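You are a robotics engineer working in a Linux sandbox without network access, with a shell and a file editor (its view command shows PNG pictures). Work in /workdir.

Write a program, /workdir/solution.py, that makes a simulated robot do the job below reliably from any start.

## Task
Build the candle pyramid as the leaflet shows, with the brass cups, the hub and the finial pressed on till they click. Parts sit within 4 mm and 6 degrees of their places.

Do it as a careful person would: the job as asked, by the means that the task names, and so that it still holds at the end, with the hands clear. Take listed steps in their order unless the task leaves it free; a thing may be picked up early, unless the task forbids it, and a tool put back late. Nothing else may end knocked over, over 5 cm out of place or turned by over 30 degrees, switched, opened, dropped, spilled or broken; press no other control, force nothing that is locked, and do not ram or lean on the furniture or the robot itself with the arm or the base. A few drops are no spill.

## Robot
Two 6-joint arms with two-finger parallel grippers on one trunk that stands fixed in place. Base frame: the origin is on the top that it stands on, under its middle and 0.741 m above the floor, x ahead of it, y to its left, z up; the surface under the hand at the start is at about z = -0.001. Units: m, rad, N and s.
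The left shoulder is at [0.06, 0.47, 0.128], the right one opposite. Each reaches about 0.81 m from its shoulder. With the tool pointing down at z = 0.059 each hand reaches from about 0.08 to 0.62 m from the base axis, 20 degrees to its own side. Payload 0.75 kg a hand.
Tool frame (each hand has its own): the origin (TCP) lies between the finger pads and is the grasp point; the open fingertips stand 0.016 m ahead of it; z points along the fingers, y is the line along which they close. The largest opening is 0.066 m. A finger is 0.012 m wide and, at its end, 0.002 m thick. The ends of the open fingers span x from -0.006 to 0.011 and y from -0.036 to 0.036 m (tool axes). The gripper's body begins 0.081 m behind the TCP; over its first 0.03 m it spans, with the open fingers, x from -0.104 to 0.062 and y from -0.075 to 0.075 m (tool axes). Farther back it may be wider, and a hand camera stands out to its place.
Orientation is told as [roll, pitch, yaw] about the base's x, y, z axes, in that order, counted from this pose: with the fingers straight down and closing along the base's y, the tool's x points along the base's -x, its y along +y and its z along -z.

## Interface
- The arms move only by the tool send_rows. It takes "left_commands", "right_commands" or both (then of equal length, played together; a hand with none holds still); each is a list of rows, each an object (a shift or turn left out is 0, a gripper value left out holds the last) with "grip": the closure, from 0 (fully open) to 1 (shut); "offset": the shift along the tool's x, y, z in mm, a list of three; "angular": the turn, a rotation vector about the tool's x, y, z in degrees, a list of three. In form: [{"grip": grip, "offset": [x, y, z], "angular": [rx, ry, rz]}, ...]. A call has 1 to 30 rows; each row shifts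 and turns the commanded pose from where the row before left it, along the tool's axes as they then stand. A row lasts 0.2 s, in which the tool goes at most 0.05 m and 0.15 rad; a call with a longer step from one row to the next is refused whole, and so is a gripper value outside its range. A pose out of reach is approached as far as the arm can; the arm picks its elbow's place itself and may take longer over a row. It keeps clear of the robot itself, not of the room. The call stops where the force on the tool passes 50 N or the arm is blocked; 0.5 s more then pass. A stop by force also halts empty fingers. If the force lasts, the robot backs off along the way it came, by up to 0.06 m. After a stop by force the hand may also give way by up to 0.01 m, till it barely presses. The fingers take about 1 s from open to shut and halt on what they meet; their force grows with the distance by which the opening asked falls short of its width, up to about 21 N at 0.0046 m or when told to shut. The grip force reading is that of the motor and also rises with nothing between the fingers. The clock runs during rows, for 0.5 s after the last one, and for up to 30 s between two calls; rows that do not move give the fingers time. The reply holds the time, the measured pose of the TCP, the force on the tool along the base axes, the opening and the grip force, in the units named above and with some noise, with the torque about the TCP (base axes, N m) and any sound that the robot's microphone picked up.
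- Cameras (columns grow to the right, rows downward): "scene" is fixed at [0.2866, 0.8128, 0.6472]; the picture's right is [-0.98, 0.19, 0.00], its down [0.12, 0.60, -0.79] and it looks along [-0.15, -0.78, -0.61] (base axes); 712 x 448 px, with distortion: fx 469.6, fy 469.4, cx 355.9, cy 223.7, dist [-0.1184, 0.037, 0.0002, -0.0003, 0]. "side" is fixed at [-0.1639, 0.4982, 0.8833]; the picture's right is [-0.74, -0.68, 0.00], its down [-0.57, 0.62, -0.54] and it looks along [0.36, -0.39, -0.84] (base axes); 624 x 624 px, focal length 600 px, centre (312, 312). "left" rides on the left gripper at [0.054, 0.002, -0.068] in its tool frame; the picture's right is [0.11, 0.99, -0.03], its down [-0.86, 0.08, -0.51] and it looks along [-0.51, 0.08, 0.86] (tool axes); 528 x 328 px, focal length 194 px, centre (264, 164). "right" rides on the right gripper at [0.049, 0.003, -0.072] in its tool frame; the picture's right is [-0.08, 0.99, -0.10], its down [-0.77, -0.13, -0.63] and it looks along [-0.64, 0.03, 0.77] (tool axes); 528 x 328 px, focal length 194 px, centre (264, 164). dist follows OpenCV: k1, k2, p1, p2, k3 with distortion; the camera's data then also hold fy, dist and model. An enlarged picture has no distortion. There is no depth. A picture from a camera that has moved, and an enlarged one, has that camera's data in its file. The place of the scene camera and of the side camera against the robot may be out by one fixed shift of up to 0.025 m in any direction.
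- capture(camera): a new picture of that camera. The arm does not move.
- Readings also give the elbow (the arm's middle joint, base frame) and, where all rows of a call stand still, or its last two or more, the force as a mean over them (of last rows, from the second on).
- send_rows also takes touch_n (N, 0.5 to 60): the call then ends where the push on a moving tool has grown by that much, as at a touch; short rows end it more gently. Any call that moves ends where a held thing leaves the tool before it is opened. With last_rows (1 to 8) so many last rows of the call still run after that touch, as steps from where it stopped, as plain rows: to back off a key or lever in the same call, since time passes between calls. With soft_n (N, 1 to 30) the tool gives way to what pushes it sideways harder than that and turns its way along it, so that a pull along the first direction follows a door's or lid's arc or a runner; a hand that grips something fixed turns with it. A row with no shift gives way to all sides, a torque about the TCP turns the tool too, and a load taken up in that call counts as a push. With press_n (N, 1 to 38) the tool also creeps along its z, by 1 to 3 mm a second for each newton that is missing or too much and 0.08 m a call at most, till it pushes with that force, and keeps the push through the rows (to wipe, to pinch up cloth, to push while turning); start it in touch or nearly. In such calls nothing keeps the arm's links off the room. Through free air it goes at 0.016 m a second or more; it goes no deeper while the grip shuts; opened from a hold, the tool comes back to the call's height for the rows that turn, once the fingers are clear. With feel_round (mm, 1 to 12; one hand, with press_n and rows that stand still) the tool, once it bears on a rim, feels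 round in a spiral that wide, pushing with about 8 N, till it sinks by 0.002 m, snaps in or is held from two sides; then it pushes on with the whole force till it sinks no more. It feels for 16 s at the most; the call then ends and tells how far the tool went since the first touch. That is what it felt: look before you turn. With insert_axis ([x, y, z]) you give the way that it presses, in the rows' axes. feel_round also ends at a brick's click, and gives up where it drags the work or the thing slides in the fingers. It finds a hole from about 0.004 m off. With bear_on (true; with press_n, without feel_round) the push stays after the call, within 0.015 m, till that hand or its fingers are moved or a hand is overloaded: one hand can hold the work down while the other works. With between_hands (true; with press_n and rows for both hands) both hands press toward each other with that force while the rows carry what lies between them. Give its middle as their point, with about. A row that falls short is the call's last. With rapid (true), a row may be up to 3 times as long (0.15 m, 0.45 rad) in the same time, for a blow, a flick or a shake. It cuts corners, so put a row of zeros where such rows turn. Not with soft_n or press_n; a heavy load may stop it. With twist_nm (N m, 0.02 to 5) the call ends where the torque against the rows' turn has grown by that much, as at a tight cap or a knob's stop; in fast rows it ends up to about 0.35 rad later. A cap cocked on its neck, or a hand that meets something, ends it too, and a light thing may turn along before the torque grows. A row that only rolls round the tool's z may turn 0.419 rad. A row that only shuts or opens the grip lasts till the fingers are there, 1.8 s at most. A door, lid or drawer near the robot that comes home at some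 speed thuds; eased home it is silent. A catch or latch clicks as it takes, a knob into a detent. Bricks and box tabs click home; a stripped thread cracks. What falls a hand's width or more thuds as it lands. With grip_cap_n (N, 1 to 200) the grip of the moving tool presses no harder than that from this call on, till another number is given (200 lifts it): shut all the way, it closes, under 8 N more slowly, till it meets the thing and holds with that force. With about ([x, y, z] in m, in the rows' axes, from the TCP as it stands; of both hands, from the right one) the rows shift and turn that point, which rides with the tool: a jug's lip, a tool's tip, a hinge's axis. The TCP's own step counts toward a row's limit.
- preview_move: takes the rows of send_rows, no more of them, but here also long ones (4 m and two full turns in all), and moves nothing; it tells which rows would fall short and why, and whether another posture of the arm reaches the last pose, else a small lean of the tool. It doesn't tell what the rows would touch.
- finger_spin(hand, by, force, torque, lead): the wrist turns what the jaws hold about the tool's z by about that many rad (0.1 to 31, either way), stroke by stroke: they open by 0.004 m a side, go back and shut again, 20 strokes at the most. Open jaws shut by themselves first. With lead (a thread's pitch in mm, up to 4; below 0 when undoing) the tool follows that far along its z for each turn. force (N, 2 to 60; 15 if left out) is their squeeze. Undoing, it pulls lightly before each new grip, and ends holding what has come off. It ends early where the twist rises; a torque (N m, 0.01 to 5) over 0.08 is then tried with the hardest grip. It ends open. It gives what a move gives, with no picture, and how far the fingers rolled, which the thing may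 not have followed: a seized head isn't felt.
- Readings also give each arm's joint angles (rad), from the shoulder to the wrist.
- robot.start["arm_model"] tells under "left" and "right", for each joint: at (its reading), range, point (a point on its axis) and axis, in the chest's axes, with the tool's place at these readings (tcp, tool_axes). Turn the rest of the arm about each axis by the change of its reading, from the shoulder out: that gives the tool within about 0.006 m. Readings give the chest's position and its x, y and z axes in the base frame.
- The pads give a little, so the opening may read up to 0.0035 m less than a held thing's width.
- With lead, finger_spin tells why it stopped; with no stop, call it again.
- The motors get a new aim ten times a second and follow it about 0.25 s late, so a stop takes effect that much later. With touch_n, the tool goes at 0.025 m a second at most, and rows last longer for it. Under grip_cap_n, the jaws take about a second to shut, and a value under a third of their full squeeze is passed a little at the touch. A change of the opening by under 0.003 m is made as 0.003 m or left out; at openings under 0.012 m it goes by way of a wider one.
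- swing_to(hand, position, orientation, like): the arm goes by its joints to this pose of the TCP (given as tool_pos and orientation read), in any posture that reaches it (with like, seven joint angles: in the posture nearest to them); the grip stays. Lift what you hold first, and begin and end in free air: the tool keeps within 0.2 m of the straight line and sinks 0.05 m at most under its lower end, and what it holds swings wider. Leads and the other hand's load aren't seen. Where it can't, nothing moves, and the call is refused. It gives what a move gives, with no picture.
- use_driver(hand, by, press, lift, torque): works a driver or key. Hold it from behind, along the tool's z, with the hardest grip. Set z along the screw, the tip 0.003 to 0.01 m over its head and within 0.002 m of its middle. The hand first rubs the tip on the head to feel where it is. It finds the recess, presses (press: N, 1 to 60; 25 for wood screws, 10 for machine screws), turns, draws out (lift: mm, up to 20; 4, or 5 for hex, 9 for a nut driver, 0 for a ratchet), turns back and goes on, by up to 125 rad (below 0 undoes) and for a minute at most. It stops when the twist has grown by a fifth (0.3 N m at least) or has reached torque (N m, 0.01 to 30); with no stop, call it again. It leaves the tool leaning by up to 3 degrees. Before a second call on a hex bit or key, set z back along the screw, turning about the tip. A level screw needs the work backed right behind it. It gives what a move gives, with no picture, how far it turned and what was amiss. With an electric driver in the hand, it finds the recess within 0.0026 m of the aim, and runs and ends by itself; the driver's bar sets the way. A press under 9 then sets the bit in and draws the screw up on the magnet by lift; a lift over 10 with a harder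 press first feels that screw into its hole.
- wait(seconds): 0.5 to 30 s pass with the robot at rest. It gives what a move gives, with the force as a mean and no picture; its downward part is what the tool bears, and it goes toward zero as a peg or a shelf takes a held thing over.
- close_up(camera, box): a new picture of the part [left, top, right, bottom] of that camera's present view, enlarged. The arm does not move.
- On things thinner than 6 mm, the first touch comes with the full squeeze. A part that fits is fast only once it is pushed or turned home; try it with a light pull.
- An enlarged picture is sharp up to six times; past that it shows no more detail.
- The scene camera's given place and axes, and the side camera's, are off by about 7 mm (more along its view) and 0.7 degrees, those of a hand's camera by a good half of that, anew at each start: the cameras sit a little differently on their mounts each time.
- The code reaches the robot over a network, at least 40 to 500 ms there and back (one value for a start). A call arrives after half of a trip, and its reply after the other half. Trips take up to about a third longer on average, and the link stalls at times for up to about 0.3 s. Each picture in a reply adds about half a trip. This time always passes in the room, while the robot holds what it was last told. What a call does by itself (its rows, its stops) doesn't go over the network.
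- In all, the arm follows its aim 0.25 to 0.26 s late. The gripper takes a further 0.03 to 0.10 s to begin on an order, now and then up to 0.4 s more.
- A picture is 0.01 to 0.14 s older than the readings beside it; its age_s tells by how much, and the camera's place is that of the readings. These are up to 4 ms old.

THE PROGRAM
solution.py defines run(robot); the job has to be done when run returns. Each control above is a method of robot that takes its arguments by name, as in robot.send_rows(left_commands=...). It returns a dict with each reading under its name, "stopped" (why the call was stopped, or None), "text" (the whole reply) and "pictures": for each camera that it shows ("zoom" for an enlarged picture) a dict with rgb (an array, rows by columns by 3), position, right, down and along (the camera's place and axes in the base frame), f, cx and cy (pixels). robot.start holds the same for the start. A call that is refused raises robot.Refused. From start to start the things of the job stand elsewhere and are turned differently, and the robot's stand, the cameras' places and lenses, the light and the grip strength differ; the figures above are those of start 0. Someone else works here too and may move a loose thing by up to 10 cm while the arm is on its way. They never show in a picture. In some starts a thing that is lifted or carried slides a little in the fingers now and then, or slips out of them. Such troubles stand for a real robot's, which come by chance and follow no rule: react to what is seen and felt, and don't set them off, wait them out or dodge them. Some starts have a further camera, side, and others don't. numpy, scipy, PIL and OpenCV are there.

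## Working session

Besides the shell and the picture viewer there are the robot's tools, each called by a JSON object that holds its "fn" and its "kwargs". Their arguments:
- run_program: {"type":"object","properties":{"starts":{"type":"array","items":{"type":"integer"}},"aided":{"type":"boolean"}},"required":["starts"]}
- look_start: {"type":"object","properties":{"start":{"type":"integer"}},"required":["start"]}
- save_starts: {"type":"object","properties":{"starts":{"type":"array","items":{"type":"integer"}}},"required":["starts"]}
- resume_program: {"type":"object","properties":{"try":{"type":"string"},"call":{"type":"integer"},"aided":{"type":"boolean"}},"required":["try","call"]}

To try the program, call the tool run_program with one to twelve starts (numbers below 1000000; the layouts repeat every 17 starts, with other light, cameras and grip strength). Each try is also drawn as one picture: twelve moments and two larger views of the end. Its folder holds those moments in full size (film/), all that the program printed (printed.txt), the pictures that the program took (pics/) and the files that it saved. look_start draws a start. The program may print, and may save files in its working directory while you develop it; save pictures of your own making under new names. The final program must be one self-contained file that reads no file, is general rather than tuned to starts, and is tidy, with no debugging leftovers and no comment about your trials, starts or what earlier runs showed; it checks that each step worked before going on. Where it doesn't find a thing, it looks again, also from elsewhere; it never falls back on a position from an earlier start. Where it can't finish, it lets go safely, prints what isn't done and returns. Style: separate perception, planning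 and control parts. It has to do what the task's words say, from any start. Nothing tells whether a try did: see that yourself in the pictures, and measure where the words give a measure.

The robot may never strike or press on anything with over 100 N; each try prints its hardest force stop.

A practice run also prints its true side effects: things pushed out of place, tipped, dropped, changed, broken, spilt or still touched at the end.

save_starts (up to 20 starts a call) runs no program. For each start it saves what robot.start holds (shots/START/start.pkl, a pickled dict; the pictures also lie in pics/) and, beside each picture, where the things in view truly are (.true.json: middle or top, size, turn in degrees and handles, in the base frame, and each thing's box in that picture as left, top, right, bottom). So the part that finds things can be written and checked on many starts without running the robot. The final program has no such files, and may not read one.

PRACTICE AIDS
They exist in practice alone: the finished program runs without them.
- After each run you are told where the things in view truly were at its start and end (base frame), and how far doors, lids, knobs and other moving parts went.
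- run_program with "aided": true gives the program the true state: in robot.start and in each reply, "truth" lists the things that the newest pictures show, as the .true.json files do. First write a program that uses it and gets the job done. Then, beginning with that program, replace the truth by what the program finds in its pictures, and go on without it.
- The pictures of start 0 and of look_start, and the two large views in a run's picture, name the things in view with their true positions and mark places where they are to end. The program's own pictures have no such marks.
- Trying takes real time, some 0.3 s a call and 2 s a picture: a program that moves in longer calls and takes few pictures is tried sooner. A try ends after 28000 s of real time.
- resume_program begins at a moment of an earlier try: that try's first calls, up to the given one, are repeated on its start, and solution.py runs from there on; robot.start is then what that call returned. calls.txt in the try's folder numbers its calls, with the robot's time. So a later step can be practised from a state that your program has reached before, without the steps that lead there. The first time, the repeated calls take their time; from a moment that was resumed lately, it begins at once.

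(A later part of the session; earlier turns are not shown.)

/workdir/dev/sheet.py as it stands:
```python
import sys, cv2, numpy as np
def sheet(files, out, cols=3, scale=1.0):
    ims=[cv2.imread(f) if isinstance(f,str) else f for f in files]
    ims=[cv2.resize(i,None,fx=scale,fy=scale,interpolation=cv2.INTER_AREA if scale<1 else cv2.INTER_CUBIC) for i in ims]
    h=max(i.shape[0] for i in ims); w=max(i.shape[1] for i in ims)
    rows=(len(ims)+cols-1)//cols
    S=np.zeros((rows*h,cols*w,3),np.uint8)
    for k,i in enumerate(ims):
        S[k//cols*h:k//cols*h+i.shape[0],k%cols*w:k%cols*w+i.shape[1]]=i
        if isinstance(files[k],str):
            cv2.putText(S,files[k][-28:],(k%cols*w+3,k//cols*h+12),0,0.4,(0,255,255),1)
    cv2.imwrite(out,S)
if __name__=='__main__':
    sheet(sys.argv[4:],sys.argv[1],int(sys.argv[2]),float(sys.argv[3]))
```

```bash
cd /workdir && cat src/e_belief.py src/f_pictures.py
```

```text
# ======================================================================================
# Perception: one joint estimate of the arms' calibration and of where everything is.
# ======================================================================================

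PICTURE_JITTER = np.repeat([0.2, 0.06 * DEG], 3)

Sighting = namedtuple("Sighting", "thing picture seen rows offset")


class Belief:
    """A Gaussian prior over all unknowns, and the sightings that are not yet folded into it."""

    def __init__(self):
        self.unknowns, self.sightings = [], []
        self.drift, self.prior = np.zeros(0), np.zeros((0, 0))
        self.covariance = self.prior

    def commit(self):
        for unknown in self.unknowns:
            unknown.anchor = unknown.value
        self.sightings, self.drift, self.prior = [], 0 * self.drift, self.covariance

    def enrol(self, unknown, covariance):
        self.commit()
        slot = slice(len(self.drift), len(self.drift) + len(covariance))
        self.unknowns.append(unknown)
        self.drift = np.zeros(slot.stop)
        self.prior = self.covariance = np.pad(self.prior, (0, len(covariance)))
        self.prior[slot, slot] = covariance
        return slot

    def learn(self, sightings):
        """Solves for all unknowns, and for a small error in the pose of each picture."""
        self.sightings += sightings
        pictures = list(dict.fromkeys(sighting.picture for sighting in self.sightings))
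        count = len(self.drift)
        state = np.r_[self.drift, np.zeros(6 * len(pictures))]
        stiffness = np.eye(len(state))
        stiffness[:count, :count] = inverse(self.prior)
        for step in range(4):
            normal, pull = stiffness.copy(), -stiffness @ state
            for thing, picture, seen, rows, offset in self.sightings:
                expected = inverse(picture.pose()) @ thing.pose(picture.posture)
                jitter = count + 6 * pictures.index(picture) + np.arange(6)
                slope = np.zeros((6, len(state)))
                slope[:, :count] = rows @ thing.jacobian_in(picture)
                slope[:, jitter] = rows @ adjoint(inverse(expected)) * PICTURE_JITTER
                misfit = offset - rows @ twist_of(inverse(seen) @ expected) - slope[:, jitter] @ state[jitter]
                weight = 1 / (1 + misfit @ misfit / 12) if step > 1 else 1
                normal += weight * slope.T @ slope
                pull += weight * slope.T @ misfit
            state += np.linalg.solve(normal, pull)
            self.drift = state[:count]
            for unknown in self.unknowns:
                unknown.update()
        covariance = inverse(normal)[:count, :count]
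        self.covariance = (covariance + covariance.T) / 2


class Unknown:
    def __init__(self, belief, value, covariance):
        self.belief, self.anchor, self.value = belief, value, value
        self.slot = belief.enrol(self, covariance)

    def update(self):
        self.value = self.anchor + self.belief.drift[self.slot]

    def loosen(self, covariance):
        """Allows that it has changed by about this much."""
        self.belief.commit()
        self.belief.prior[self.slot, self.slot] += covariance


class Frame(Unknown):
    """A pose against a parent: another frame, an arm's tool or, with None, the table."""

    def __init__(self, belief, parent, value, covariance):
        super().__init__(belief, value, covariance)
        self.parent = parent

    def update(self):
        self.value = self.anchor @ nudge(self.belief.drift[self.slot])

    def pose(self, posture=None):
        return self.parent.pose(posture) @ self.value if self.parent else self.value

    def jacobian(self, posture):
        result = self.parent.jacobian(posture) if self.parent else np.zeros((6, len(self.belief.drift)))
        result[:, self.slot] = adjoint(self.pose(posture))
        return result

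    def jacobian_in(self, picture):
        """How the unknowns move this frame against the picture's camera, in its own axes."""
        change = self.jacobian(picture.posture) - picture.chain.camera.jacobian(picture.posture)
        return adjoint(inverse(self.pose(picture.posture))) @ change

    def put(self, parent, pose, covariance):
        """Forgets what was known and starts anew from this pose, riding on this parent."""
        self.belief.commit()
        self.parent = parent
        self.anchor = self.value = inverse(parent.pose()) @ pose if parent else pose
        self.belief.prior[self.slot, :] = self.belief.prior[:, self.slot] = 0
        self.loosen(covariance)


class Thing(Frame):
    def __init__(self, belief, kind, pose, covariance):
        super().__init__(belief, None, pose, covariance)
        self.kind, self.seat = kind, None

    def centre(self):
        return apply(self.pose(), self.kind.shape.centre)

    def body(self):
        return Body(self, self.kind.shape, self.pose())


def level_doubt(kind, pose, mm, degrees):
    """Deviations along and about the table's axes at the thing's centre."""
    return doubt(np.array(mm), np.array(degrees), inverse(pose) @ shift(*apply(pose, kind.shape.centre)))


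class Chain:
    """An arm as it truly stands. A posture gives the joint readings and finger gap of each chain."""

    def __init__(self, belief, side, size, start):
        self.belief, self.side, self.scale = belief, side, size
        self.read(start)
        self.lens = start["pictures"][side]
        self.bracket = inverse(read_tool(start, side)) @ read_camera(self.lens, side)
        self.mount = Frame(belief, None, np.eye(4), doubt(np.array([7, 7, 9]), 0.6))
        self.offsets = Unknown(belief, np.zeros(6), np.diag(np.square([0.025, 0.025, 0.025, 0.06, 0.05, 0.06])))
        self.camera = Frame(belief, self, self.bracket, doubt(5, 0.5))

    def read(self, reply):
        self.joints = joints_for(read_tool(reply, self.side))
        self.gap = 1000 * reply[f"{self.side}_finger_gap"]

    @property
    def size(self):
        return self.scale.value[0]

    def shoulder(self):
        return shift(*self.size * shoulder_of(self.side)) @ self.mount.value

    def links(self, joints):
        shoulder = self.shoulder()
        return [shoulder @ pose for pose in link_poses(joints + self.offsets.value, self.size)]

    def tool(self, joints):
        return self.links(joints)[-1]

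    def pose(self, posture=None):
        return self.tool(posture[self][0] if posture else self.joints)

    def solve(self, tool):
        return joints_for(inverse(self.shoulder()) @ tool, self.size) - self.offsets.value

    def screws(self, joints, point):
        """How each joint shifts this point of the hand and turns the hand."""
        links = np.array(self.links(joints))
        axes = links[range(6), :3, JOINT_AXES]
        return np.hstack([np.cross(axes, point - links[:, :3, 3]), axes]).T

    def jacobian(self, posture):
        result = np.zeros((6, len(self.belief.drift)))
        result[:, self.mount.slot] = adjoint(self.shoulder())
        result[:, self.offsets.slot] = self.screws(posture[self][0], np.zeros(3))
        result[:3, self.scale.slot] = self.pose(posture)[:3, 3:] / self.size
        return result

    def bodies(self, joints, gap):
        """Fingers, palm, forearm and upper arm; their poses include the robot's size."""
        links, grow = self.links(joints), np.diag([self.size] * 3 + [1])
        fingers = [Body(self, shape, links[5] @ grow @ shift(0, sign * gap / 2, 0)) for sign, shape in FINGERS.items()]
        return fingers + [Body(self, shape, links[i] @ grow) for shape, i in ((PALM, 5), (FOREARM, 2), (UPPER_ARM, 1))]

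    def stand(self):
        pose = self.shoulder() @ turn_z(math.pi * (SIDES[self.side] < 0)) @ np.diag([self.size] * 3 + [1])
        return [Body(None, FOOT, pose), Body(None, PLATE, pose)]


# ======================================================================================
# Perception: matching a shape's edges to pictures.
# ======================================================================================

DIRECTIONS = 12
DARK_LEVEL = 20


def contrast(change):
    """A change of colour, with hue counting for more than brightness."""
    mean = change.mean(-1, keepdims=True)
    return mean + 2.5 * (change - mean)


def ramp(values, low, high):
    return np.clip((values - low) / (high - low), 0, 1)


class View:
    """What a hand camera takes in, with the arms in a given posture."""

    def __init__(self, chain, posture, lens):
        self.chain, self.posture = chain, posture
        self.focal, self.centre = lens["f"], np.array([lens["cx"], lens["cy"]]) - 0.5
        self.size = np.array(np.shape(lens["rgb"])[1::-1])

    def pose(self):
        return self.chain.camera.pose(self.posture)

    def project(self, points):
        local = apply(inverse(self.pose()), points)
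        return local[..., :2] / np.maximum(local[..., 2:], 1) * self.focal + self.centre

    def robot_screens(self):
        return [body for chain, stance in self.posture.items()
                for body in chain.bodies(*stance)[:2 if chain is self.chain else None]]

    def shows(self, points, screens):
        """Which of the points are in the picture and not hidden by the robot or these bodies."""
        pixels, eye = self.project(points), self.pose()[:3, 3]
        shown = ((pixels > 3) & (pixels < self.size - 4)).all(1)
        for _, shape, pose in screens + self.robot_screens():
            into = inverse(pose)
            shown[shown] = ~shape.hides(apply(into, points[shown]), apply(into, eye), 0.3)
        return shown


class Picture(View):
    def __init__(self, chain, posture, data):
        super().__init__(chain, posture, data)
        self.image = cv2.GaussianBlur(np.float32(data["rgb"]), (0, 0), 0.7)
        self.ridge_maps = {}

    @cached_property
    def edge_maps(self):
        """How strong an edge each pixel shows, for each direction."""
        tone = np.log(self.image + DARK_LEVEL)
        gx, gy = contrast(cv2.Sobel(tone, -1, 1, 0) / 8), contrast(cv2.Sobel(tone, -1, 0, 1) / 8)
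        xx, xy, yy = (gx * gx).mean(2), (gx * gy).mean(2), (gy * gy).mean(2)
        maps = []
        for i in range(DIRECTIONS):
            c, s = math.cos(i * math.pi / DIRECTIONS), math.sin(i * math.pi / DIRECTIONS)
            across = c * c * xx + 2 * c * s * xy + s * s * yy
            energy = np.maximum(across - 5 * (xx + yy - across), 0)
            maps.append(np.uint8(255 * energy / (energy + 0.045 ** 2)))
        return maps

    def ridges(self, tolerance):
        """The edge maps, widened by this many pixels."""
        if tolerance not in self.ridge_maps:
            width = 2 * tolerance + 1
            self.ridge_maps[tolerance] = np.array([
                cv2.blur(cv2.dilate(layer, np.ones((width, width))), (width, width)) for layer in self.edge_maps])
        return self.ridge_maps[tolerance]

    def crossings(self, pixels, normals, reach):
        """The edges met along each normal: their offsets, and their strengths from 0 to 1."""
        steps = np.arange(-reach - 1.5, reach + 1.6, 0.5)
        line = pixels[:, None] + steps[:, None] * normals[:, None]
        aside = 1.5 * normals[:, None, ::-1] * [1, -1]
        lines = [cv2.remap(self.image, np.float32(line + side * aside), None, cv2.INTER_CUBIC,
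                           borderMode=cv2.BORDER_REPLICATE) for side in (-1, 0, 1)]
        profile = sum(lines) / 3
        level = cv2.blur(profile, (13, 1))[:, 1:-1] + DARK_LEVEL
        change = profile[:, 2:] - profile[:, :-2]
        across = (contrast(change / level) ** 2).mean(2)
        along = (contrast((lines[2] - lines[0])[:, 1:-1] / (3 * level)) ** 2).mean(2)
        steepness = norm(contrast(change), axis=2)
        before, here, after = steepness[:, :-2], steepness[:, 1:-1], steepness[:, 2:]
        energy = np.maximum(across - 3 * along, 0)[:, 1:-1] * ((here >= before) & (here > after))
        offsets = steps[2:-2] + np.clip(0.25 * (before - after) / np.minimum(before - 2 * here + after, -1e-6), -1, 1)
        return offsets, energy / (energy + 0.03 ** 2)

    def finger_tint(self):
        """The camera's colour cast, read from the grey fingers."""
        fingers = zip(FINGERS, self.chain.bodies(*self.posture[self.chain]))
        points = np.vstack([apply(body.pose, lattice(range(7), (4 * sign, 6 * sign), range(-25, 0))) for sign, body in fingers])
        column, row = np.clip(self.project(points), 0, self.size - 1).astype(int).T
        tones = np.log(self.image[row, column] + 5)
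        return np.median(tones - tones.mean(1, keepdims=True), 0)

    def colour_map(self, colour):
        """How much each pixel has this colour, and whether it tells anything about it."""
        red, green, blue = np.moveaxis(np.log(self.image + 5) - self.chain.tint, 2, 0)
        warmth, yellow = red - green, green - blue
        warm = ramp(warmth, 0.09, 0.17)
        likeness = {
            WOOD: lambda: warm * ramp(yellow - 0.3 * warmth, 0.0, 0.1) * ramp(yellow, 0.85, 0.7),
            RED: lambda: ramp(warmth - yellow, 0.25, 0.45),
            BRASS: lambda: ramp(warmth, 0.03, 0.1) * ramp(yellow - warmth, 0.15, 0.3) * ramp(yellow, 0.35, 0.5),
            GREY: lambda: ramp(warmth, -0.09, -0.03),
            WHITE: lambda: ramp(blue, math.log(140), math.log(180)) * ramp(abs(red - blue), 0.32, 0.22),
        }[colour]()
        return np.float32(likeness), np.float32(warm < 0.5 if colour in (GREY, WHITE) else np.ones_like(warm))


class Outline:
    """The edges that a shape should show in a picture, and how a twist of the shape moves them."""

    def __init__(self, picture, shape, pose, screens, spacing):
        self.picture, self.seen = picture, inverse(picture.pose()) @ pose
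        points, planes, sorts = shape.edges(inverse(self.seen)[:3, 3], spacing / picture.focal)
        shown = picture.shows(apply(pose, points), screens)
        points, self.sorts, axes = points[shown], sorts[shown], self.seen[:3, :3]
        local = apply(self.seen, points)
        rays, self.scales = local[:, :2] / local[:, 2:], picture.focal / local[:, 2]
        self.pixels = rays * picture.focal + picture.centre
        self.normals = unit(planes[shown] @ axes[:2].T)
        slope = (axes[:2] - rays[:, :, None] * axes[2]) * self.scales[:, None, None]
        self.motion = np.concatenate([slope, np.cross(points[:, None], slope)], 2)
        self.across = (self.motion * self.normals[:, :, None]).sum(1)
        self.weights = np.where(self.sorts == CREASE, 0.3, 1.0)

    def scores(self, twists, tolerance):
        some = slice(None, None, len(self.pixels) // 150 + 1)
        moved = self.pixels[some, :, None] + self.motion[some] @ twists.T + 0.5
        column, row = (np.clip(moved[:, i], 0, self.picture.size[i] - 1).astype(int) for i in range(2))
        heading = np.arctan2(self.normals[some, 1], self.normals[some, 0])
        layer = np.round(heading * DIRECTIONS / math.pi).astype(int) % DIRECTIONS
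        return some.step * self.weights[some] @ self.picture.ridges(tolerance)[layer[:, None], row, column] / 255


def search(outlines, covariance):
    """The twist, drawn from this covariance, that lays the outlines best on the pictures' edges."""
    root = np.linalg.cholesky(covariance + doubt(0.01, 0.01))
    across = np.vstack([outline.across for outline in outlines]) @ root
    grip, total = across.T @ across / len(across), sum(outline.weights.sum() for outline in outlines)
    draws = np.vstack([np.zeros(6), dice.normal(size=(1500, 6))])
    for tolerance in [t for t in (16, 8, 4) if t < math.sqrt(np.trace(grip)) / 2] + [2, 2, 1]:
        scores = sum(outline.scores(draws @ root.T, tolerance) for outline in outlines) / total
        best = draws[np.argsort(0.004 * (draws ** 2).sum(1) - scores)[:20]]
        scatter = np.linalg.cholesky(inverse(3 * np.eye(6) + 3 * grip / tolerance ** 2))
        draws = np.vstack([best, np.repeat(best, 30, 0) + dice.normal(size=(600, 6)) @ scatter.T])
    return root @ draws[0]


Match = namedtuple("Match", "outline information pull found count")


def snap(outlines, covariance, origin, reach):
    """Draws the outlines onto the nearest edges. Gives the twist and each picture's match."""
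    crossings = [outline.picture.crossings(outline.pixels, outline.normals, reach) for outline in outlines]
    stiffness, twist = inverse(covariance + doubt(0.01, 0.01)), np.zeros(6)
    for slack in np.geomspace(reach, max(1.0, reach / 3), 5):
        matches = []
        for outline, (offsets, strengths) in zip(outlines, crossings):
            misses = (offsets - (outline.across @ twist)[:, None]) / np.hypot(slack, 0.2 * outline.scales)[:, None]
            support = strengths / (1 + misses ** 2) ** 2
            chosen = np.arange(len(support)), support.argmax(1)
            weights = support[chosen] * min(0.5, 15 / len(support)) / (0.4 ** 2 + (0.2 * outline.scales) ** 2)
            found = outline.weights @ (strengths / (1 + misses ** 4)).max(1)
            matches.append(Match(outline, (outline.across.T * weights) @ outline.across,
                                 (outline.across.T * weights) @ offsets[chosen], found, outline.weights.sum()))
        twist = np.linalg.solve(stiffness + sum(match.information for match in matches),
                                stiffness @ origin + sum(match.pull for match in matches))
    return twist, matches


def outlines_of(shape, pose, pictures, screens, spacing=2.0):
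    outlines = [Outline(picture, shape, pose, screens, spacing) for picture in pictures]
    return [outline for outline in outlines if outline.weights.sum() >= 10]


def fit(shape, guess, covariance, pictures, screens):
    """The pose near the guess at which the shape matches the pictures, and the matches."""
    pose, matches = guess, []
    for share in (1.0, 0.15):
        outlines = outlines_of(shape, pose, pictures, screens, 3.0)
        if outlines:
            pose = pose @ nudge(search(outlines, share * covariance))
    for reach in (4, 2.5):
        outlines = outlines_of(shape, pose, pictures, screens)
        twist, matches = snap(outlines, covariance, twist_of(inverse(pose) @ guess), reach)
        pose = pose @ nudge(twist)
    return pose, matches


def quality(matches):
    """The share of the expected edges that the pictures show."""
    return sum(match.found for match in matches) / (sum(match.count for match in matches) + 3)


def sighting_of(thing, match):
    rows = np.linalg.cholesky(match.information + inverse(doubt(1000, 1000))).T
    return Sighting(thing, match.outline.picture, match.outline.seen, rows, np.linalg.solve(rows.T, match.pull))
```

```bash
cd /workdir && cat src/g_finding.py src/h_planning.py
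```

```text
# ======================================================================================
# Perception: finding things and keeping track of them.
# ======================================================================================

WORK_AREA = np.array([(-20, -540), (700, 540)])
GOOD_MATCH = 0.45

Find = namedtuple("Find", "score pose")


class ColourHull:
    """Where, over an area of the table, the pictures show a kind's colour that no known body explains."""

    def __init__(self, kind, pictures, area, known):
        self.kind, self.cell = kind, max(2.5, kind.shape.radius / 25)
        self.border = int(kind.shape.radius / self.cell) + 6
        self.corner = area[0] - self.border * self.cell
        self.rows, self.columns = ((area[1] - area[0]) / self.cell).astype(int) + 2 * self.border
        top = max(apply(pose, kind.shape.skin)[:, 2].max() for pose in kind.poses)
        self.heights = (np.arange(int(top / (2 * self.cell)) + 1) + 0.5) * 2 * self.cell
        layers = (len(self.heights), self.rows, self.columns)
        votes, voters, least = (np.full(layers, value, np.float32) for value in (0.1, 0.3, 1.0))
        for picture in pictures:
            evidence = self.evidence(picture, known)
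            for i, height in enumerate(self.heights):
                vote, voter = cv2.split(self.warp(evidence, picture, height))
                votes[i] += vote
                voters[i] += voter
                np.minimum(least[i], vote + 1 - voter, out=least[i])
        self.support = votes / voters
        self.solid = np.minimum(least, self.support)

    def evidence(self, picture, known):
        likeness, telling = picture.colour_map(self.kind.colour)
        for _, shape, pose in known + picture.robot_screens():
            points = apply(pose, shape.skin)
            points = points[apply(inverse(picture.pose()), points)[:, 2] > 3]
            if len(points):
                rim = cv2.convexHull(np.int32(picture.project(points)))
                cv2.fillConvexPoly(telling, rim, 0)
                cv2.polylines(telling, [rim], True, 0, 3)
        row, column = np.indices(telling.shape)
        right, down, ahead = picture.pose()[2, :3]
        telling[right * (column - picture.centre[0]) + down * (row - picture.centre[1]) + ahead * picture.focal > 0] = 0
        return cv2.merge([likeness * telling, telling])

    def warp(self, image, picture, height):
        grid = np.array([(0, self.cell, self.corner[0]), (self.cell, 0, self.corner[1]), (0, 0, height), (0, 0, 1)])
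        lens = np.array([(picture.focal, 0, picture.centre[0]), (0, picture.focal, picture.centre[1]), (0, 0, 1)])
        return cv2.warpPerspective(image, lens @ inverse(picture.pose())[:3] @ grid, (self.columns, self.rows),
                                   flags=cv2.INTER_LINEAR | cv2.WARP_INVERSE_MAP)

    def lookup(self, volume, cells, points):
        layer = np.clip(points[:, 2] / (2 * self.cell), 0, len(self.heights) - 1).astype(int)
        row, column = np.round(points[:, :2] / self.cell).astype(int).T
        return volume.ravel()[cells[:, None] + (layer * self.rows + row) * self.columns + column].mean(1)

    def surround(self, pose):
        """Points close beside the shape as it is seen from above."""
        shape = self.kind.shape
        points = shape.centre + (shape.extent + 3 * self.cell) * dice.uniform(-1, 1, (6000, 3))
        points = points[(abs(shape.distance(points) - 2 * self.cell) < 0.5 * self.cell) & (apply(pose, points)[:, 2] > 0)]
        for height in (1e4, -1e4):
            points = points[~shape.hides(points, apply(inverse(pose), height * UP), self.cell)]
        return scattered(points, 30)

    def guesses(self):
        """Poses at which the colour fills the shape but not its surroundings, the best first."""
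        kind, found = self.kind, []
        cells = np.arange(self.rows * self.columns).reshape(self.rows, -1)
        cells = cells[self.border:-self.border, self.border:-self.border].ravel()
        inside = np.vstack([kind.filling[:20], scattered(kind.filling[:500], 15)])
        for rest in kind.poses:
            rest = shift(*-apply(rest, kind.shape.centre)[:2], 0) @ rest
            core = apply(rest, kind.filling[:500])
            core = core[norm(core[:, :2], axis=1).argsort()[:3]] * UP
            likely = cells[self.lookup(self.support, cells, core) > 0.4]
            poses = spins(1 if kind.symmetry > 2 and abs(rest[2, 2]) > 0.99 else 48) @ rest
            beside = self.surround(rest)
            scores = np.array([self.lookup(self.support, likely, apply(pose, inside))
                               - self.lookup(self.solid, likely, apply(pose, beside)) for pose in poses])
            places = self.corner + self.cell * np.stack(np.divmod(likely, self.columns), 1)
            for _ in range(2 * kind.count + 4):
                if scores.max(initial=0) < 0.2:
                    break
                i, j = np.unravel_index(scores.argmax(), scores.shape)
                found.append(Find(scores[i, j], shift(*places[j], 0) @ poses[i]))
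                alike = np.cos((np.arange(len(poses)) - i) * 2 * math.pi / len(poses)) > 0.77
                scores[np.ix_(alike, norm(places - places[j], axis=1) < 7 * self.cell)] = 0
        return sorted(found, key=lambda find: -find.score)


def overlap(shape, pose, other):
    return (shape.distance(apply(inverse(other) @ pose, shape.skin)) < 2).mean() > 0.05


class Scene:
    """Both arms and all the things that have been found."""

    def __init__(self, start):
        self.belief, self.things = Belief(), []
        size = Unknown(self.belief, np.ones(1), np.diag([0.05 ** 2]))
        self.chains = [Chain(self.belief, side, size, start) for side in SIDES]
        for chain in self.chains:
            chain.tint = Picture(chain, self.posture(), chain.lens).finger_tint()
        self.surveyed = False

    def posture(self):
        return {chain: (chain.joints, chain.gap) for chain in self.chains}

    def of(self, kind):
        return [thing for thing in self.things if thing.kind is kind]

    def bodies(self, *without):
        return [thing.body() for thing in self.things if thing not in without]

    def add(self, kind, pose, covariance):
        self.things.append(Thing(self.belief, kind, pose, covariance))
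        return self.things[-1]

    def observe(self, thing, pictures):
        """Looks for the thing about where it should be, learns from what is seen and tells the quality."""
        shape, screens = thing.kind.shape, self.bodies(thing)
        slope = thing.jacobian_in(pictures[0])
        covariance = slope @ self.belief.covariance @ slope.T + doubt(0.3, 0.1)
        pose, _ = fit(shape, thing.pose(), covariance, pictures, screens)
        matches = [snap([outline], doubt(0.7, 0.7, shift(*shape.centre)), np.zeros(6), 3)[1][0]
                   for outline in outlines_of(shape, pose, pictures, screens)]
        if quality(matches) > GOOD_MATCH:
            self.belief.learn([sighting_of(thing, match) for match in matches if quality([match]) > 0.7 * GOOD_MATCH])
        return quality(matches)

    def finds(self, kind, pictures, area, count, without=None):
        """Up to so many poses, best first, at which the pictures show a thing of this kind that is not yet known."""
        screens = self.bodies(without)
        known = [body for body in screens if body.owner.kind.colour in (kind.colour, WHITE)]
        stands = [body for chain in self.chains for body in chain.stand()]
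        found = []
        for score, guess in ColourHull(kind, pictures, area, known + stands).guesses()[:3 * count + 5]:
            points = apply(guess, kind.filling[:30])
            clearest = sorted(pictures, key=lambda picture: -picture.shows(points, screens).mean() ** 2
                              * picture.focal / norm(picture.pose()[:3, 3] - points[0]))[:3]
            slack = max(3, kind.shape.radius / 20)
            height, tilt = (3, 5) if kind.pinches else (0.5, 0.5)
            covariance = level_doubt(kind, guess, (slack, slack, height), (tilt, tilt, 20 if kind.symmetry > 2 else 5))
            pose, matches = fit(kind.shape, guess, covariance, clearest, screens)
            if quality(matches) > GOOD_MATCH:
                found.append(Find(quality(matches) + 0.5 * score, pose))
        chosen = []
        for _, pose in sorted(found, key=lambda find: -find.score):
            if len(chosen) < count and not any(overlap(kind.shape, pose, other) for other in chosen):
                chosen.append(pose)
        return chosen


# ======================================================================================
# Planning: free space, routes, places to look from, and grips.
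# ======================================================================================

FAR = 40.0
JOINT_LEVERS = np.array([520, 520, 380, 240, 240, 110])
WALL = Shape([box((690, 900), (-900, 900), (0, 900), 200), box((560, 900), (-900, 900), (430, 900), 200)], grain=200)
UNSEEN = Shape([box((0, 900), (-600, 600), (0, 170), 200), box((450, 900), (-600, 600), (0, 270), 200)], grain=200)


def parked(chain):
    return chain.solve(shift(260, 400 * SIDES[chain.side], 290) @ FINGERS_DOWN)


def travel(a, b):
    """About how far the hand moves between two sets of joint angles."""
    return norm((b - a) * JOINT_LEVERS, axis=-1)


class Space:
    """What one arm, and the thing it holds, has to keep clear of."""

    def __init__(self, scene, chain, without=(), other_joints=None):
        self.chain = chain
        self.loads = [thing for thing in scene.things if thing.parent is chain and thing not in without]
        other = next(other for other in scene.chains if other is not chain)
        fixtures = (MAST, WALL) if scene.surveyed else (MAST, WALL, UNSEEN)
        bodies = scene.bodies(*without, *self.loads) + chain.stand() + other.stand()
        bodies += [Body(None, shape, np.eye(4)) for shape in fixtures]
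        for joints in [other.joints] if other_joints is None else other_joints:
            bodies += other.bodies(joints, FULL_GAP)
        self.shapes = [body.shape for body in bodies]
        self.berths = np.array([25.0 * (body.owner is other) for body in bodies])
        self.into = inverse(np.array([body.pose for body in bodies]))
        self.centres = np.array([shape.centre for shape in self.shapes])[:, None]
        self.extents = np.array([shape.extent for shape in self.shapes])[:, None]

    def clearance_of(self, shape, poses):
        points, slack = apply(poses, shape.skin), max(0.0, 0.4 * (shape.grain - 8))
        result = np.minimum(points[..., 2].min(1), FAR)
        outside = np.maximum(abs(apply(self.into, apply(poses, shape.centre[None])[:, 0]) - self.centres) - self.extents, 0)
        near = norm(outside, axis=2) < shape.radius + FAR + self.berths[:, None]
        for i in np.flatnonzero(near.any(1)):
            local = apply(self.into[i], points[near[i]])
            close = (abs(local - self.centres[i]) < self.extents[i] + FAR / 2 + self.berths[i] + slack).all(2)
            gaps = np.full(close.shape, FAR)
            gaps[close] = self.shapes[i].distance(local[close]) - self.berths[i] - slack
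            result[near[i]] = np.minimum(result[near[i]], gaps.min(1))
        return result

    def clearance(self, joints, gap):
        """The room left round the arm and its load, for each set of joint angles."""
        bodies = self.chain.bodies(joints, gap)[:-1]
        bodies += [Body(load, load.kind.shape, self.chain.tool(joints) @ load.value) for load in self.loads]
        return np.minimum.reduce([self.clearance_of(shape, poses) for _, shape, poses in bodies])

    def passable(self, a, b, margin):
        path = np.linspace(a, b, int(travel(a, b) / 14) + 2)
        return all(self.clearance(part, self.chain.gap).min() > margin for part in (path[::5], path))

    def ladder(self, joints):
        """Ever higher poses above this one, as far as the way up is free."""
        rungs = [joints]
        margin = min(5.0, self.clearance(joints[None], self.chain.gap)[0] - 2)
        for step in (15, 25, 30, 40, 40, 50, 50):
            higher = self.chain.solve(rise(step) @ self.chain.tool(rungs[-1]))
            if not in_range(higher):
                higher = rungs[-1] - np.eye(6)[1] * step / JOINT_LEVERS[1]
            if not (in_range(higher) and self.passable(rungs[-1], higher, margin)):
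                break
            rungs.append(higher)
        return rungs

    def route(self, goal):
        """Joint angles that lead up, across and down to the goal, or None."""
        up, down = self.ladder(self.chain.joints), self.ladder(goal)
        room_up, room_down = (self.clearance(np.array(rungs), self.chain.gap) for rungs in (up, down))
        pairs = sorted(itertools.product(range(len(up)), range(len(down))), key=sum)
        for margin, detour in ((15, []), (7, []), (7, [parked(self.chain)])):
            for i, j in pairs:
                across = [up[i], *detour, down[j]]
                if min(room_up[i], room_down[j]) > margin and all(self.passable(a, b, margin) for a, b in zip(across, across[1:])):
                    return up[:i] + across + down[:j][::-1]
        return None


def vantage_points(chain, target, distances, elevations, count=3000):
    """Random joint angles with which the hand's camera looks at the target."""
    azimuth, roll = dice.uniform(0, 2 * math.pi, (2, count))
    cameras = shift(*target) @ turn_z(azimuth) @ turn_y(-(90 + dice.uniform(*elevations, count)) * DEG)
    cameras[:, :3, 3] -= cameras[:, :3, 2] * dice.uniform(*distances, (count, 1))
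    cameras = cameras @ turn_z(roll) @ turn_x(dice.uniform(-0.3, -0.1, count)) @ turn_y(dice.uniform(-0.3, 0.3, count))
    joints = chain.solve(cameras @ inverse(chain.camera.value))
    return joints[in_range(joints) & (abs(joints[:, 3]) < 1.7)]


def calibration_views(scene, chain, base):
    """Looks at the base, those first whose outcome is least sure."""
    joints = vantage_points(chain, base.centre(), (250, 400), (40, 88))[:120]
    joints = joints[Space(scene, chain).clearance(joints, FULL_GAP) > 16]

    def surprise(angles):
        slope = base.jacobian_in(View(chain, {chain: (angles, FULL_GAP)}, chain.lens))
        return np.linalg.slogdet(doubt(0.4, 0.2) + slope @ scene.belief.covariance @ slope.T)[1]

    return sorted(joints, key=surprise, reverse=True)


def clear_views(space, points, screens, posture, distance, elevation, unlike=()):
    """Looks at the points from about this distance and elevation, the clearest first.

    `unlike` holds eye positions whose line of sight should not be repeated.
    """
    chain, target = space.chain, points.mean(0)
    joints = np.vstack([chain.joints, vantage_points(chain, target, (0.7 * distance, 1.7 * distance), (10, 88))])
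    sight = (chain.tool(joints) @ chain.camera.value)[:, :3, 3] - target
    costs = ((np.arcsin(unit(sight)[:, 2]) / DEG - elevation) / 25) ** 2 + (np.log(norm(sight, axis=1) / distance) / 0.6) ** 2
    costs += travel(chain.joints, joints) / 1500
    for eye in unlike:
        costs += 2 * ramp(unit(sight) @ unit(eye - target), 0.6, 1)
    order = costs.argsort()[:150]
    order = order[space.clearance(joints[order], FULL_GAP) > 16][:25]
    for i in order:
        view = View(chain, {**posture, chain: (joints[i], FULL_GAP)}, chain.lens)
        costs[i] += 5 * (1 - view.shows(points, screens).mean())
    return joints[sorted(order, key=lambda i: costs[i])]


Grip = namedtuple("Grip", "chain pinch pose")
Stop = namedtuple("Stop", "pose lift seat")
Move = namedtuple("Move", "chain pinch hold stop spin")


def grips_of(kind, chain):
    """The ways to hold a part such that only the finger pads touch it."""
    for pinch, flip, pitch in itertools.product(kind.pinches, spins(1 if kind.symmetry > 2 else 2), range(-180, 180, 10)):
        pose = shift(pinch.x, 0, pinch.z) @ turn_y(pitch * DEG) @ flip @ FINGERS_DOWN @ shift(*-PINCH_POINT * chain.size)
        skin = apply(inverse(pose), kind.shape.skin) / chain.size
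        beyond_pads = abs(skin[:, 1]) > pinch.width / 2 / chain.size + 0.5
        room = [finger.distance(skin[beyond_pads] - (0, sign * pinch.width / 2 / chain.size, 0)).min(initial=FAR)
                for sign, finger in FINGERS.items()]
        if min(room) > 0.5 and PALM.distance(skin).min() > 8:
            yield Grip(chain, pinch, pose)


def like_turns(kind):
    """The turns that leave a part the same to the fingers and to its seat."""
    turns = spins(ROUND if kind.symmetry > 2 else kind.symmetry)
    return np.vstack([turns, turns @ rise(2 * kind.shape.centre[2]) @ FINGERS_DOWN]) if kind.reversible else turns


def open_gap(chain, pinch):
    return min(FULL_GAP, pinch.width / chain.size + 13)


def awkwardness(chain, tools, lifts):
    """A cost for working at these tool poses and straight above them; infinite where the arm cannot."""
    costs = 1.2 * np.arccos(np.clip(-tools[..., 2, 2], -1, 1)) ** 2 + 12 * tools[..., 2, 1] ** 2
    upright = (tools[..., 2, 2] < -0.3) & (abs(tools[..., 2, 1]) < 0.6)
    low = tools[upright]
    high = low.copy()
    high[:, 2, 3] += np.broadcast_to(lifts, upright.shape)[upright]
    joints = chain.solve(np.array([low, high]))
    tight = ramp(joints, JOINT_RANGE[0] + 0.35, JOINT_RANGE[0]) + ramp(joints, JOINT_RANGE[1] - 0.2, JOINT_RANGE[1])
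    costs[upright] += np.where(in_range(joints).all(0), 0.8 * (tight.max(0) ** 2).sum(1), np.inf)
    return np.where(upright, costs, np.inf)


def cheapest_chain(costs, goals):
    """Stops and grips, by turns, from stop 0 to one of the goals, given the cost of each grip at each stop."""
    reached, trail = np.r_[0, np.full(len(costs) - 1, np.inf)], []
    for _ in range(4):
        holding = reached[:, None] + costs
        arriving = holding.min(0) + costs
        reached = arriving.min(1)
        trail.append((holding.argmin(0), arriving.argmin(1)))
        if reached[goals].min() < np.inf:
            steps = [goals[reached[goals].argmin()]]
            for source, grip in trail[::-1]:
                steps = [source[grip[steps[0]]], grip[steps[0]], *steps]
            return steps
    return None


def plan_move(scene, thing, goals, by_way_of=()):
    """The first move on the best way to bring a thing to one of the goals, or None."""
    turns = like_turns(thing.kind)
    stops = [Stop(thing.pose(), 25, None), *goals, *by_way_of]
    grips = [grip for chain in scene.chains for grip in grips_of(thing.kind, chain)]
    spaces = {chain: Space(scene, chain, [thing], other_joints=[]) for chain in scene.chains}
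    poses, lifts = np.array([stop.pose @ turns for stop in stops]), np.array([[stop.lift] for stop in stops])
    costs = np.stack([awkwardness(grip.chain, poses @ grip.pose, lifts) + grip.pinch.cost / 2 for grip in grips], 1)
    least, checked = costs.min(2), set()
    while steps := cheapest_chain(least, np.arange(1, 1 + len(goals))):
        unchecked = {(steps[i + side], steps[i]) for i in range(1, len(steps), 2) for side in (-1, 1)} - checked
        if not unchecked:
            grip, (take, leave) = grips[steps[1]], turns[costs[steps[:3:2], steps[1]].argmin(1)]
            return Move(grip.chain, grip.pinch, take @ grip.pose, stops[steps[2]], leave @ inverse(take))
        for s, g in unchecked:
            chain, pinch, pose = grips[g]
            usable = np.isfinite(costs[s, g])
            tools = np.vstack([rise(share * stops[s].lift) @ poses[s, usable] @ pose for share in (0, 0.5, 1)])
            room = spaces[chain].clearance(chain.solve(tools), open_gap(chain, pinch)).reshape(3, -1)
            costs[s, g, usable] += np.where(room.min(0) > 0.7, 2.5 * (ramp(room, 10, 0) ** 2).mean(0), np.inf)
            least[s, g] = costs[s, g].min()
        checked |= unchecked
    return None
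```

```bash
cd /workdir && cat src/i_control.py src/j_job.py dev/tail.py dev/new.py dev/colt.py; ls runs; ls dev
```

```text
# ======================================================================================
# Control. The joints are soft and have friction, so each aim leads its joint by a little.
# ======================================================================================

FRICTION_LEAD = np.outer([-1, 0, 1], [4.5, 11, 8, 2, 2, 5]) * 1e-3
JOINT_GIVE = np.array([4, 3.8, 4, 10, 10, 15]) * 1e-6
READING_SIGNS = {"left": np.array([-1, 1, 1, -1, 1, -1]), "right": np.ones(6)}


class Setback(Exception):
    """A step did not go as planned; it may be tried again."""


def sag(joints):
    """How far the arm's own weight turns each joint past its aim."""
    upper, lower = joints[1], joints[1] + joints[2]
    hand = math.sin(lower) * math.cos(joints[4]) + math.cos(lower) * math.cos(joints[3]) * math.sin(joints[4])
    elbow = 3.4 * math.sin(lower) + 0.67 * hand
    return 0.0033 * np.array([0, elbow + 5.8 * math.sin(upper) + math.cos(upper), elbow, 0, 0, 0])


class Arm:
    def __init__(self, robot, scene, chain):
        self.robot, self.scene, self.chain, self.side = robot, scene, chain, chain.side
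        self.command, self.in_step = read_tool(robot.start, self.side), False
        self.lead, self.reply = FRICTION_LEAD.copy(), robot.start

    def take(self, reply):
        self.reply = reply
        for chain in self.scene.chains:
            chain.read(reply)
        if reply["stopped"]:
            self.command, self.in_step = read_tool(reply, self.side), False
            raise Setback(reply["stopped"])

    def send(self, aims, gap=None):
        """Commands these joint angles, a row for each unless the step is too long for one."""
        rows, previous = [], joints_for(self.command)
        for aim in aims:
            step = twist_of(inverse(self.command) @ link_poses(aim)[-1])
            parts = int(max(norm(step[:3]) / 45, norm(step[3:]) / 0.135)) + 1
            for pose in link_poses(np.linspace(previous, aim, parts + 1)[1:])[-1]:
                step = twist_of(inverse(self.command) @ pose)
                offset, angular = step[:3].round(1), (step[3:] / DEG).round(2)
                self.command = self.command @ nudge(np.r_[offset, angular * DEG])
                rows.append({"offset": offset.tolist(), "angular": angular.tolist()})
            previous = aim
        if gap is not None:
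            rows[0]["grip"] = float(np.clip(1 - gap / FULL_GAP, 0, 1))
        for first in range(0, len(rows), 30):
            self.take(self.robot.send_rows(**{f"{self.side}_commands": rows[first:first + 30]}))

    def set_gap(self, gap):
        self.send([joints_for(self.command)] * 3, gap)

    def get_in_step(self):
        """Rows add up from the last command; naming that pose outright makes sure what it is."""
        aim = self.chain.joints - sag(self.chain.joints)
        self.command, self.in_step = link_poses(aim)[-1], True
        self.take(self.robot.swing_to(
            hand=self.side, position=((self.command[:3, 3] + shoulder_of(self.side)) / 1000).tolist(),
            orientation=Rotation.from_matrix((self.command @ FINGERS_DOWN)[:3, :3]).as_euler("xyz").tolist(),
            like=np.insert(aim * READING_SIGNS[self.side], 2, 0).tolist()))

    def aim_for(self, joints, way):
        return joints - sag(joints) + self.lead[way + 1, range(6)]

    def follow(self, path, pace):
        """Moves through these joint angles, easing in and out, by up to `pace` millimetres a row."""
        path = np.array(path)
        if not np.isfinite(path).all():
            raise Setback("a pose is out of reach")
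        marks = np.r_[0, np.cumsum(travel(path[:-1], path[1:]))]
        stations = [0.0]
        while stations[-1] < marks[-1]:
            stations.append(stations[-1] + min(pace, 4 + 0.7 * stations[-1], 1.5 + 0.35 * (marks[-1] - stations[-1])))
        joints = np.array([np.interp(stations, marks, angles) for angles in path.T]).T
        ways = np.round(np.clip(np.diff(joints, axis=0) / 4e-4, -1, 1)).astype(int)
        self.send([self.aim_for(*step) for step in zip(joints[1:], ways)])

    def go(self, goal, pace=40):
        """Travels to these joint angles round all that is known; tells whether there was a way."""
        if travel(self.chain.joints, goal) < 1:
            return True
        path = Space(self.scene, self.chain).route(goal)
        if path is None:
            return False
        if not self.in_step:
            self.get_in_step()
        self.lead = (self.lead + FRICTION_LEAD) / 2
        self.follow(path, pace)
        if travel(self.chain.joints, goal) > 12:
            self.in_step = False
            raise Setback(f"the {self.side} arm fell short of its goal")
        return True

    def slide(self, tool, pace):
        """Moves the tool in a straight line."""
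        start = self.chain.pose()
        twist = twist_of(inverse(start) @ tool)
        shares = np.linspace(0, 1, int(norm(twist[:3]) / 5) + 2)
        self.follow(self.chain.solve(np.array([start @ nudge(share * twist) for share in shares])), pace)

    def photograph(self, points=None):
        """A picture from the hand's camera: all of its view, or the part round these points."""
        if points is None:
            data = self.robot.capture(camera=self.side)["pictures"][self.side]
        else:
            view = View(self.chain, self.scene.posture(), self.chain.lens)
            pixels = np.clip(view.project(points), 0, view.size)
            half = view.size * np.clip(((np.ptp(pixels, axis=0) + 24) / view.size).max(), 1 / 6, 1) / 2
            middle = np.clip((pixels.min(0) + pixels.max(0)) / 2, half, view.size - half)
            frame = [int(round(edge)) for edge in (*(middle - half), *(middle + half))]
            data = self.robot.close_up(camera=self.side, box=frame)["pictures"]["zoom"]
        self.chain.joints = joints_for(read_camera(data, self.side) @ inverse(self.chain.bracket))
        return Picture(self.chain, self.scene.posture(), data)


# ======================================================================================
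# The job: looking round.
# ======================================================================================

OVERVIEW = ((130, 300, 130, 75), (150, 200, 130, 60), (260, 320, 140, 55), (400, 330, 130, 75), (410, 220, 130, 60),
            (280, 200, 130, 75), (540, 30, 230, 45))


class Lookout:
    """Moves the cameras about to calibrate the arms and to find things."""

    def __init__(self, robot):
        self.scene = Scene(robot.start)
        self.arms = [Arm(robot, self.scene, chain) for chain in self.scene.chains]
        self.base = None

    def other(self, arm):
        return self.arms[arm is self.arms[0]]

    def go(self, arm, goals, pace=40):
        """Goes to the first of these joint angles to which there is a way, if need be after parking the other arm."""
        for _ in range(2):
            if any(arm.go(goal, pace) for goal in goals[:4]):
                return
            self.other(arm).go(parked(self.other(arm).chain))
        raise Setback(f"the {arm.side} arm finds no free way")

    def face(self, arm, points, distance, elevation, unlike=(), without=()):
        """Brings the arm's camera to where it has a clear view of the points."""
        eyes = [picture.pose()[:3, 3] for picture in unlike]
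        self.go(arm, clear_views(Space(self.scene, arm.chain), points, self.scene.bodies(*without), self.scene.posture(),
                                 distance, elevation, eyes))
        if arm.chain.gap < FULL_GAP - 5:
            arm.set_gap(FULL_GAP)

    def overlook(self, arm, place, half, elevation, unlike=()):
        """A picture of the square of this half width round a place on the table."""
        points = lattice(*(middle + np.linspace(-half, half, 5) for middle in place), [20])
        self.face(arm, points, 300, elevation, unlike, self.scene.things)
        return arm.photograph(points)

    def find_base(self):
        pictures = []
        for arm in self.arms * 3:
            pictures.append(self.overlook(arm, (320, 0), 200, 75, pictures))
            for pose in self.scene.finds(BASE, pictures[-1:], WORK_AREA, 1):
                close = arm.photograph(apply(pose, BASE.shape.skin))
                fits = [fit(BASE.shape, pose @ spin, doubt(3, 2), [close], []) for spin in spins(8)[:4]]
                pose, matches = max(fits, key=lambda result: quality(result[1]))
                level = shift(*pose[:2, 3], 0) @ turn_z(math.atan2(pose[1, 0], pose[0, 0]))
                self.base = self.scene.add(BASE, level, doubt(np.array([50, 50, 0.05]), np.array([0.02, 0.02, 20])))
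                self.scene.belief.learn([sighting_of(self.base, match) for match in matches])
                return arm
            self.go(arm, [parked(arm.chain)])
        raise Setback("the base is not to be seen")

    def calibrate(self):
        for arm in sorted(self.arms, key=lambda arm: -abs(arm.chain.pose()[1, 3])):
            self.go(arm, [parked(arm.chain)])
        first = self.find_base()
        for arm in (first, self.other(first)):
            good = 0
            for _ in range(20):
                self.go(arm, calibration_views(self.scene, arm.chain, self.base))
                margin = 1.5 if good < 3 else 1.1
                picture = arm.photograph(apply(self.base.pose(), margin * BASE.shape.skin))
                good += self.scene.observe(self.base, [picture]) > GOOD_MATCH
                if good == 11:
                    break
            else:
                raise Setback(f"the {arm.side} arm could not be calibrated")
            self.go(arm, [parked(arm.chain)])

    def overview(self):
        pictures = []
        for arm in self.arms:
            for x, y, half, elevation in OVERVIEW:
                pictures.append(self.overlook(arm, (x, y * SIDES[arm.side]), half, elevation, pictures[-2:]))
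            self.go(arm, [parked(arm.chain)])
        return pictures


def run(robot):
    lookout = Lookout(robot)
    lookout.calibrate()
    lookout.overview()


# ---------------- development logging (not part of the final program) ----------------
import pickle as _pk, time as _time, traceback as _tb, io as _io, zlib as _zl
np.set_printoptions(precision=2, suppress=True, linewidth=200)
_G = globals()
class _P(_pk.Pickler):
    names = None
    def persistent_id(s, o):
        if _P.names is None: _P.names = {id(v): k for k, v in _G.items() if not k.startswith('_') and isinstance(v, (type, Kind, Shape))}
        if id(o) in _P.names: return _P.names[id(o)]
        if isinstance(o, _Log): return '_robot'
        if isinstance(o, Kind): return '_leaflet:%r' % float(o.shape.extent[1] / 210)
        if isinstance(o, np.ndarray) and o.dtype == np.uint8 and o.ndim == 3: return '_blank'
class _U(_pk.Unpickler):
    def persistent_load(s, n):
        if n == '_blank': return np.zeros((328, 528, 3), 'u1')
        if n.startswith('_leaflet') and n not in _G: _G[n] = leaflet_kind(float(n[9:]))
        return _G.get(n)
def _dumps(o):
    f = _io.BytesIO(); _P(f).dump(o); return _zl.compress(f.getvalue(), 1)
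def _loads(b): return _U(_io.BytesIO(_zl.decompress(b))).load()
Picture.__getstate__ = lambda s: {k: v for k, v in s.__dict__.items() if k not in ('image', 'edge_maps', 'ridge_maps')}
_LIGHT = [False]
Belief.__getstate__ = lambda s: {} if _LIGHT[0] else s.__dict__
class _Log:
    def __init__(s, robot):
        s.r = robot; s.start = robot.start; s.Refused = robot.Refused; s.f = open('log.pkl', 'wb'); s.n = 0; s.put('start', {}, robot.start)
    def put(s, n, k, r):
        r = dict(r); r['pictures'] = {c: {a: b for a, b in p.items() if a != 'rgb'} for c, p in r.get('pictures', {}).items()}
        _pk.dump((s.n, n, k, r), s.f); s.f.flush()
    def note(s, tag, o, light=True):
        _LIGHT[0] = light; _pk.dump((s.n, 'note', tag, _dumps(o)), s.f); s.f.flush(); _LIGHT[0] = False
    def __getattr__(s, n):
        def f(**k):
            s.n += 1; r = getattr(s.r, n)(**k); s.put(n, k, r)
            if r['stopped']: print('   STOP', s.n, r['stopped'][:130])
            for key in r:
                if 'sound' in key or 'heard' in key or 'micro' in key: print('   SOUND', s.n, key, r[key])
            return r
        return f
def _wrap(cls, name):
    def deco(g):
        if hasattr(cls, name):
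            f = getattr(cls, name); setattr(cls, name, lambda *a, **k: g(f, *a, **k))
    return deco
def _hooks():
    @_wrap(Arm, 'photograph')
    def _(f, s, *a, **k):
        p = f(s, *a, **k); p.n = _robot.n; return p
    @_wrap(Scene, 'observe')
    def _(f, s, thing, pictures, *a, **k):
        before = thing.pose(); J = thing.jacobian_in(pictures[0])
        _robot.note('observe', (s, thing, pictures, J @ s.belief.covariance @ J.T))
        q = f(s, thing, pictures, *a, **k); after = thing.pose()
        _robot.note('observed', (s, thing, pictures, q))
        print('   see %s %s q=%.2f moved %s tilt %.1f turn %.1f' % (thing.kind.name, [p.n for p in pictures], q, (after - before)[:3, 3].round(1),
              angle_between(after[:3, 2], UP) / DEG, norm(twist_of(inverse(before) @ after)[3:]) / DEG))
        return q
    @_wrap(Scene, 'finds')
    def _(f, s, kind, pictures, *a, **k):
        r = f(s, kind, pictures, *a, **k); _robot.note('finds', (s, kind, pictures, a, k, r))
        print('   finds', kind.name, _robot.n, [(*apply(p, kind.shape.centre).round().astype(int).tolist(), round(angle_between(p[:3, 2], UP) / DEG)) for p in r]); return r
    @_wrap(Lookout, 'overview')
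    def _(f, s, *a, **k):
        r = f(s, *a, **k); _robot.note('overview', (s, r), False); return r
    @_wrap(Lookout, 'calibrate')
    def _(f, s):
        f(s); print(' k', 1 / s.arms[0].chain.size, 'base', s.base.pose()[:3, 3] / s.arms[0].chain.size, twist_of(s.base.pose())[5] / DEG)
        for c in s.scene.chains: print(' ', c.side, twist_of(c.mount.value) * np.repeat([1, 57.3], 3), c.offsets.value * 1000, twist_of(inverse(c.bracket) @ c.camera.value) * np.repeat([1, 57.3], 3))
    if '_more_hooks' in _G: _more_hooks()
_run = run
import builtins as _bi
def _to_file():
    f = open('debug.txt', 'w')
    def p(*a):
        _bi.print(*a, file=f, flush=True)
        if not str(a[0]).startswith(' '): _bi.print(*a)
    _G['print'] = p
def run(robot):
    global _robot
    _robot = _Log(robot); _hooks(); _to_file(); t = _time.process_time()
    try: (_G.get('_dev_run') or _run)(_robot)
    except Exception: print(" " + _tb.format_exc()); print("CRASH", _tb.format_exc()[-160:].strip())
    print('calls', _robot.n, 'cpu', round(_time.process_time() - t))
import glob,pickle,sys,os
sys.path.insert(0,'/workdir/dev')
for _f in sorted(glob.glob('/workdir/src/*.py'))+['/workdir/dev/tail.py']: exec(compile(open(_f).read(),_f,'exec'))
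from sheet import sheet
loads=_loads
class Run:
    def __init__(s,name):
        s.dir=glob.glob(f'/workdir/runs/{name}')[0];s.L=[];f=open(s.dir+'/log.pkl','rb')
        while True:
            try:s.L.append(pickle.load(f))
            except Exception:break
        F=sorted(glob.glob(s.dir+'/pics/*.png'),key=lambda x:int(x.split('/')[-1].split('_')[0]));N=[n for n,k,t,r in s.L if k in('capture','close_up')]
        s.files=dict(zip(N,F[len(F)-len(N):]))
    def notes(s,tag,lo=0,hi=1e9): return ((n,loads(r)) for n,k,t,r in s.L if k=='note' and t==tag and lo<=n<=hi)
    def fill(s,p):
        p.bgr=cv2.imread(s.files[p.n]);p.image=cv2.GaussianBlur(np.float32(p.bgr[...,::-1]),(0,0),.7);p.ridge_maps={};return p
def draw(p,items,screens=[],z=1,text=''):
    im=cv2.resize(p.bgr,None,fx=z,fy=z,interpolation=cv2.INTER_CUBIC if z>=1 else cv2.INTER_AREA)
    for o,shape,pose in items:
        O=Outline(p,shape,pose,[b for b in screens if b.owner is not o],4/z)
        for u,k in zip(O.pixels,O.sorts): cv2.circle(im,tuple(((u+.5)*z*16-8).astype(int)),11,[(255,255,0),(255,0,255),(0,255,255)][k],-1,cv2.LINE_AA,4)
    cv2.putText(im,f'{p.n} {text}',(3,14),0,.45,(0,255,255),1);return im
def commands(R):
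    C={h:read_tool(R.L[0][3],h) for h in SIDES}
    for n,k,t,r in R.L:
        if k=='swing_to':
            h=t['hand'];C[h]=read_tool({h+'_orientation':t['orientation'],h+'_tool_pos':t['position']},h)
        elif k=='send_rows':
            h=[x for x in t if 'commands' in x][0][:-9]
            for row in t[h+'_commands']: C[h]=C[h]@nudge(np.r_[row['offset'],np.array(row['angular'])*DEG])
            if r['stopped']: C[h]=read_tool(r,h)
        else: continue
        yield n,h,joints_for(C[h]),joints_for(read_tool(r,h)),r
from new import *
import pickle,sheet
def classes(p):
    out=np.zeros(p.image.shape,'f4')
    for c,col in((GREY,(90,90,90)),(WHITE,(255,255,255)),(WOOD,(255,80,0)),(RED,(0,0,255)),(BRASS,(0,255,255))):
        l,t=p.colour_map(c);l=(l*t)[...,None];out=out*(1-l)+l*np.array(col)
    return np.hstack([p.image[...,::-1],out]).astype('u1')
if __name__=='__main__':
  ims=[]
  for s in range(0,17,2):
    st=pickle.load(open(f'../shots/{s}/start.pkl','rb'));c=('left','right')[s//2%2]
    ims.append(classes(Picture(None,None,st['pictures'][c])))
  sheet.sheet(ims,'../view/a.png',3,.55)
  for k in BUILD_ORDER: print(k.name,len(k.shape.skin),[(round(angle_between(r[:3,2],UP)/DEG),round(float(r[2,3]),1)) for r in k.rests])
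002_start1
003_start0
004_start0
005_start0
005_start2
006_start0
006_start3
007_start3
008_start3
009_start0
010_start0
011_start0
012_start0
012_start13
013_start18
013_start19
013_start20
013_start21
013_start22
013_start23
013_start24
013_start25
an2.py
an3.py
an4.py
cal0.py
calfit.py
carm.py
col.py
colt.py
exp1.py
exp2.py
exp3.py
exp4.py
exp5.py
exp6.py
fit0.py
fit_005_start2.pkl
fit_006_start0.pkl
fit_006_start3.pkl
fric.py
hand.py
kin.py
leaf.py
lib.py
mkcal.py
new.py
old
pf1.py
pf2.py
pfit.py
prof.py
rect.py
sheet.py
t.py
tail.py
```

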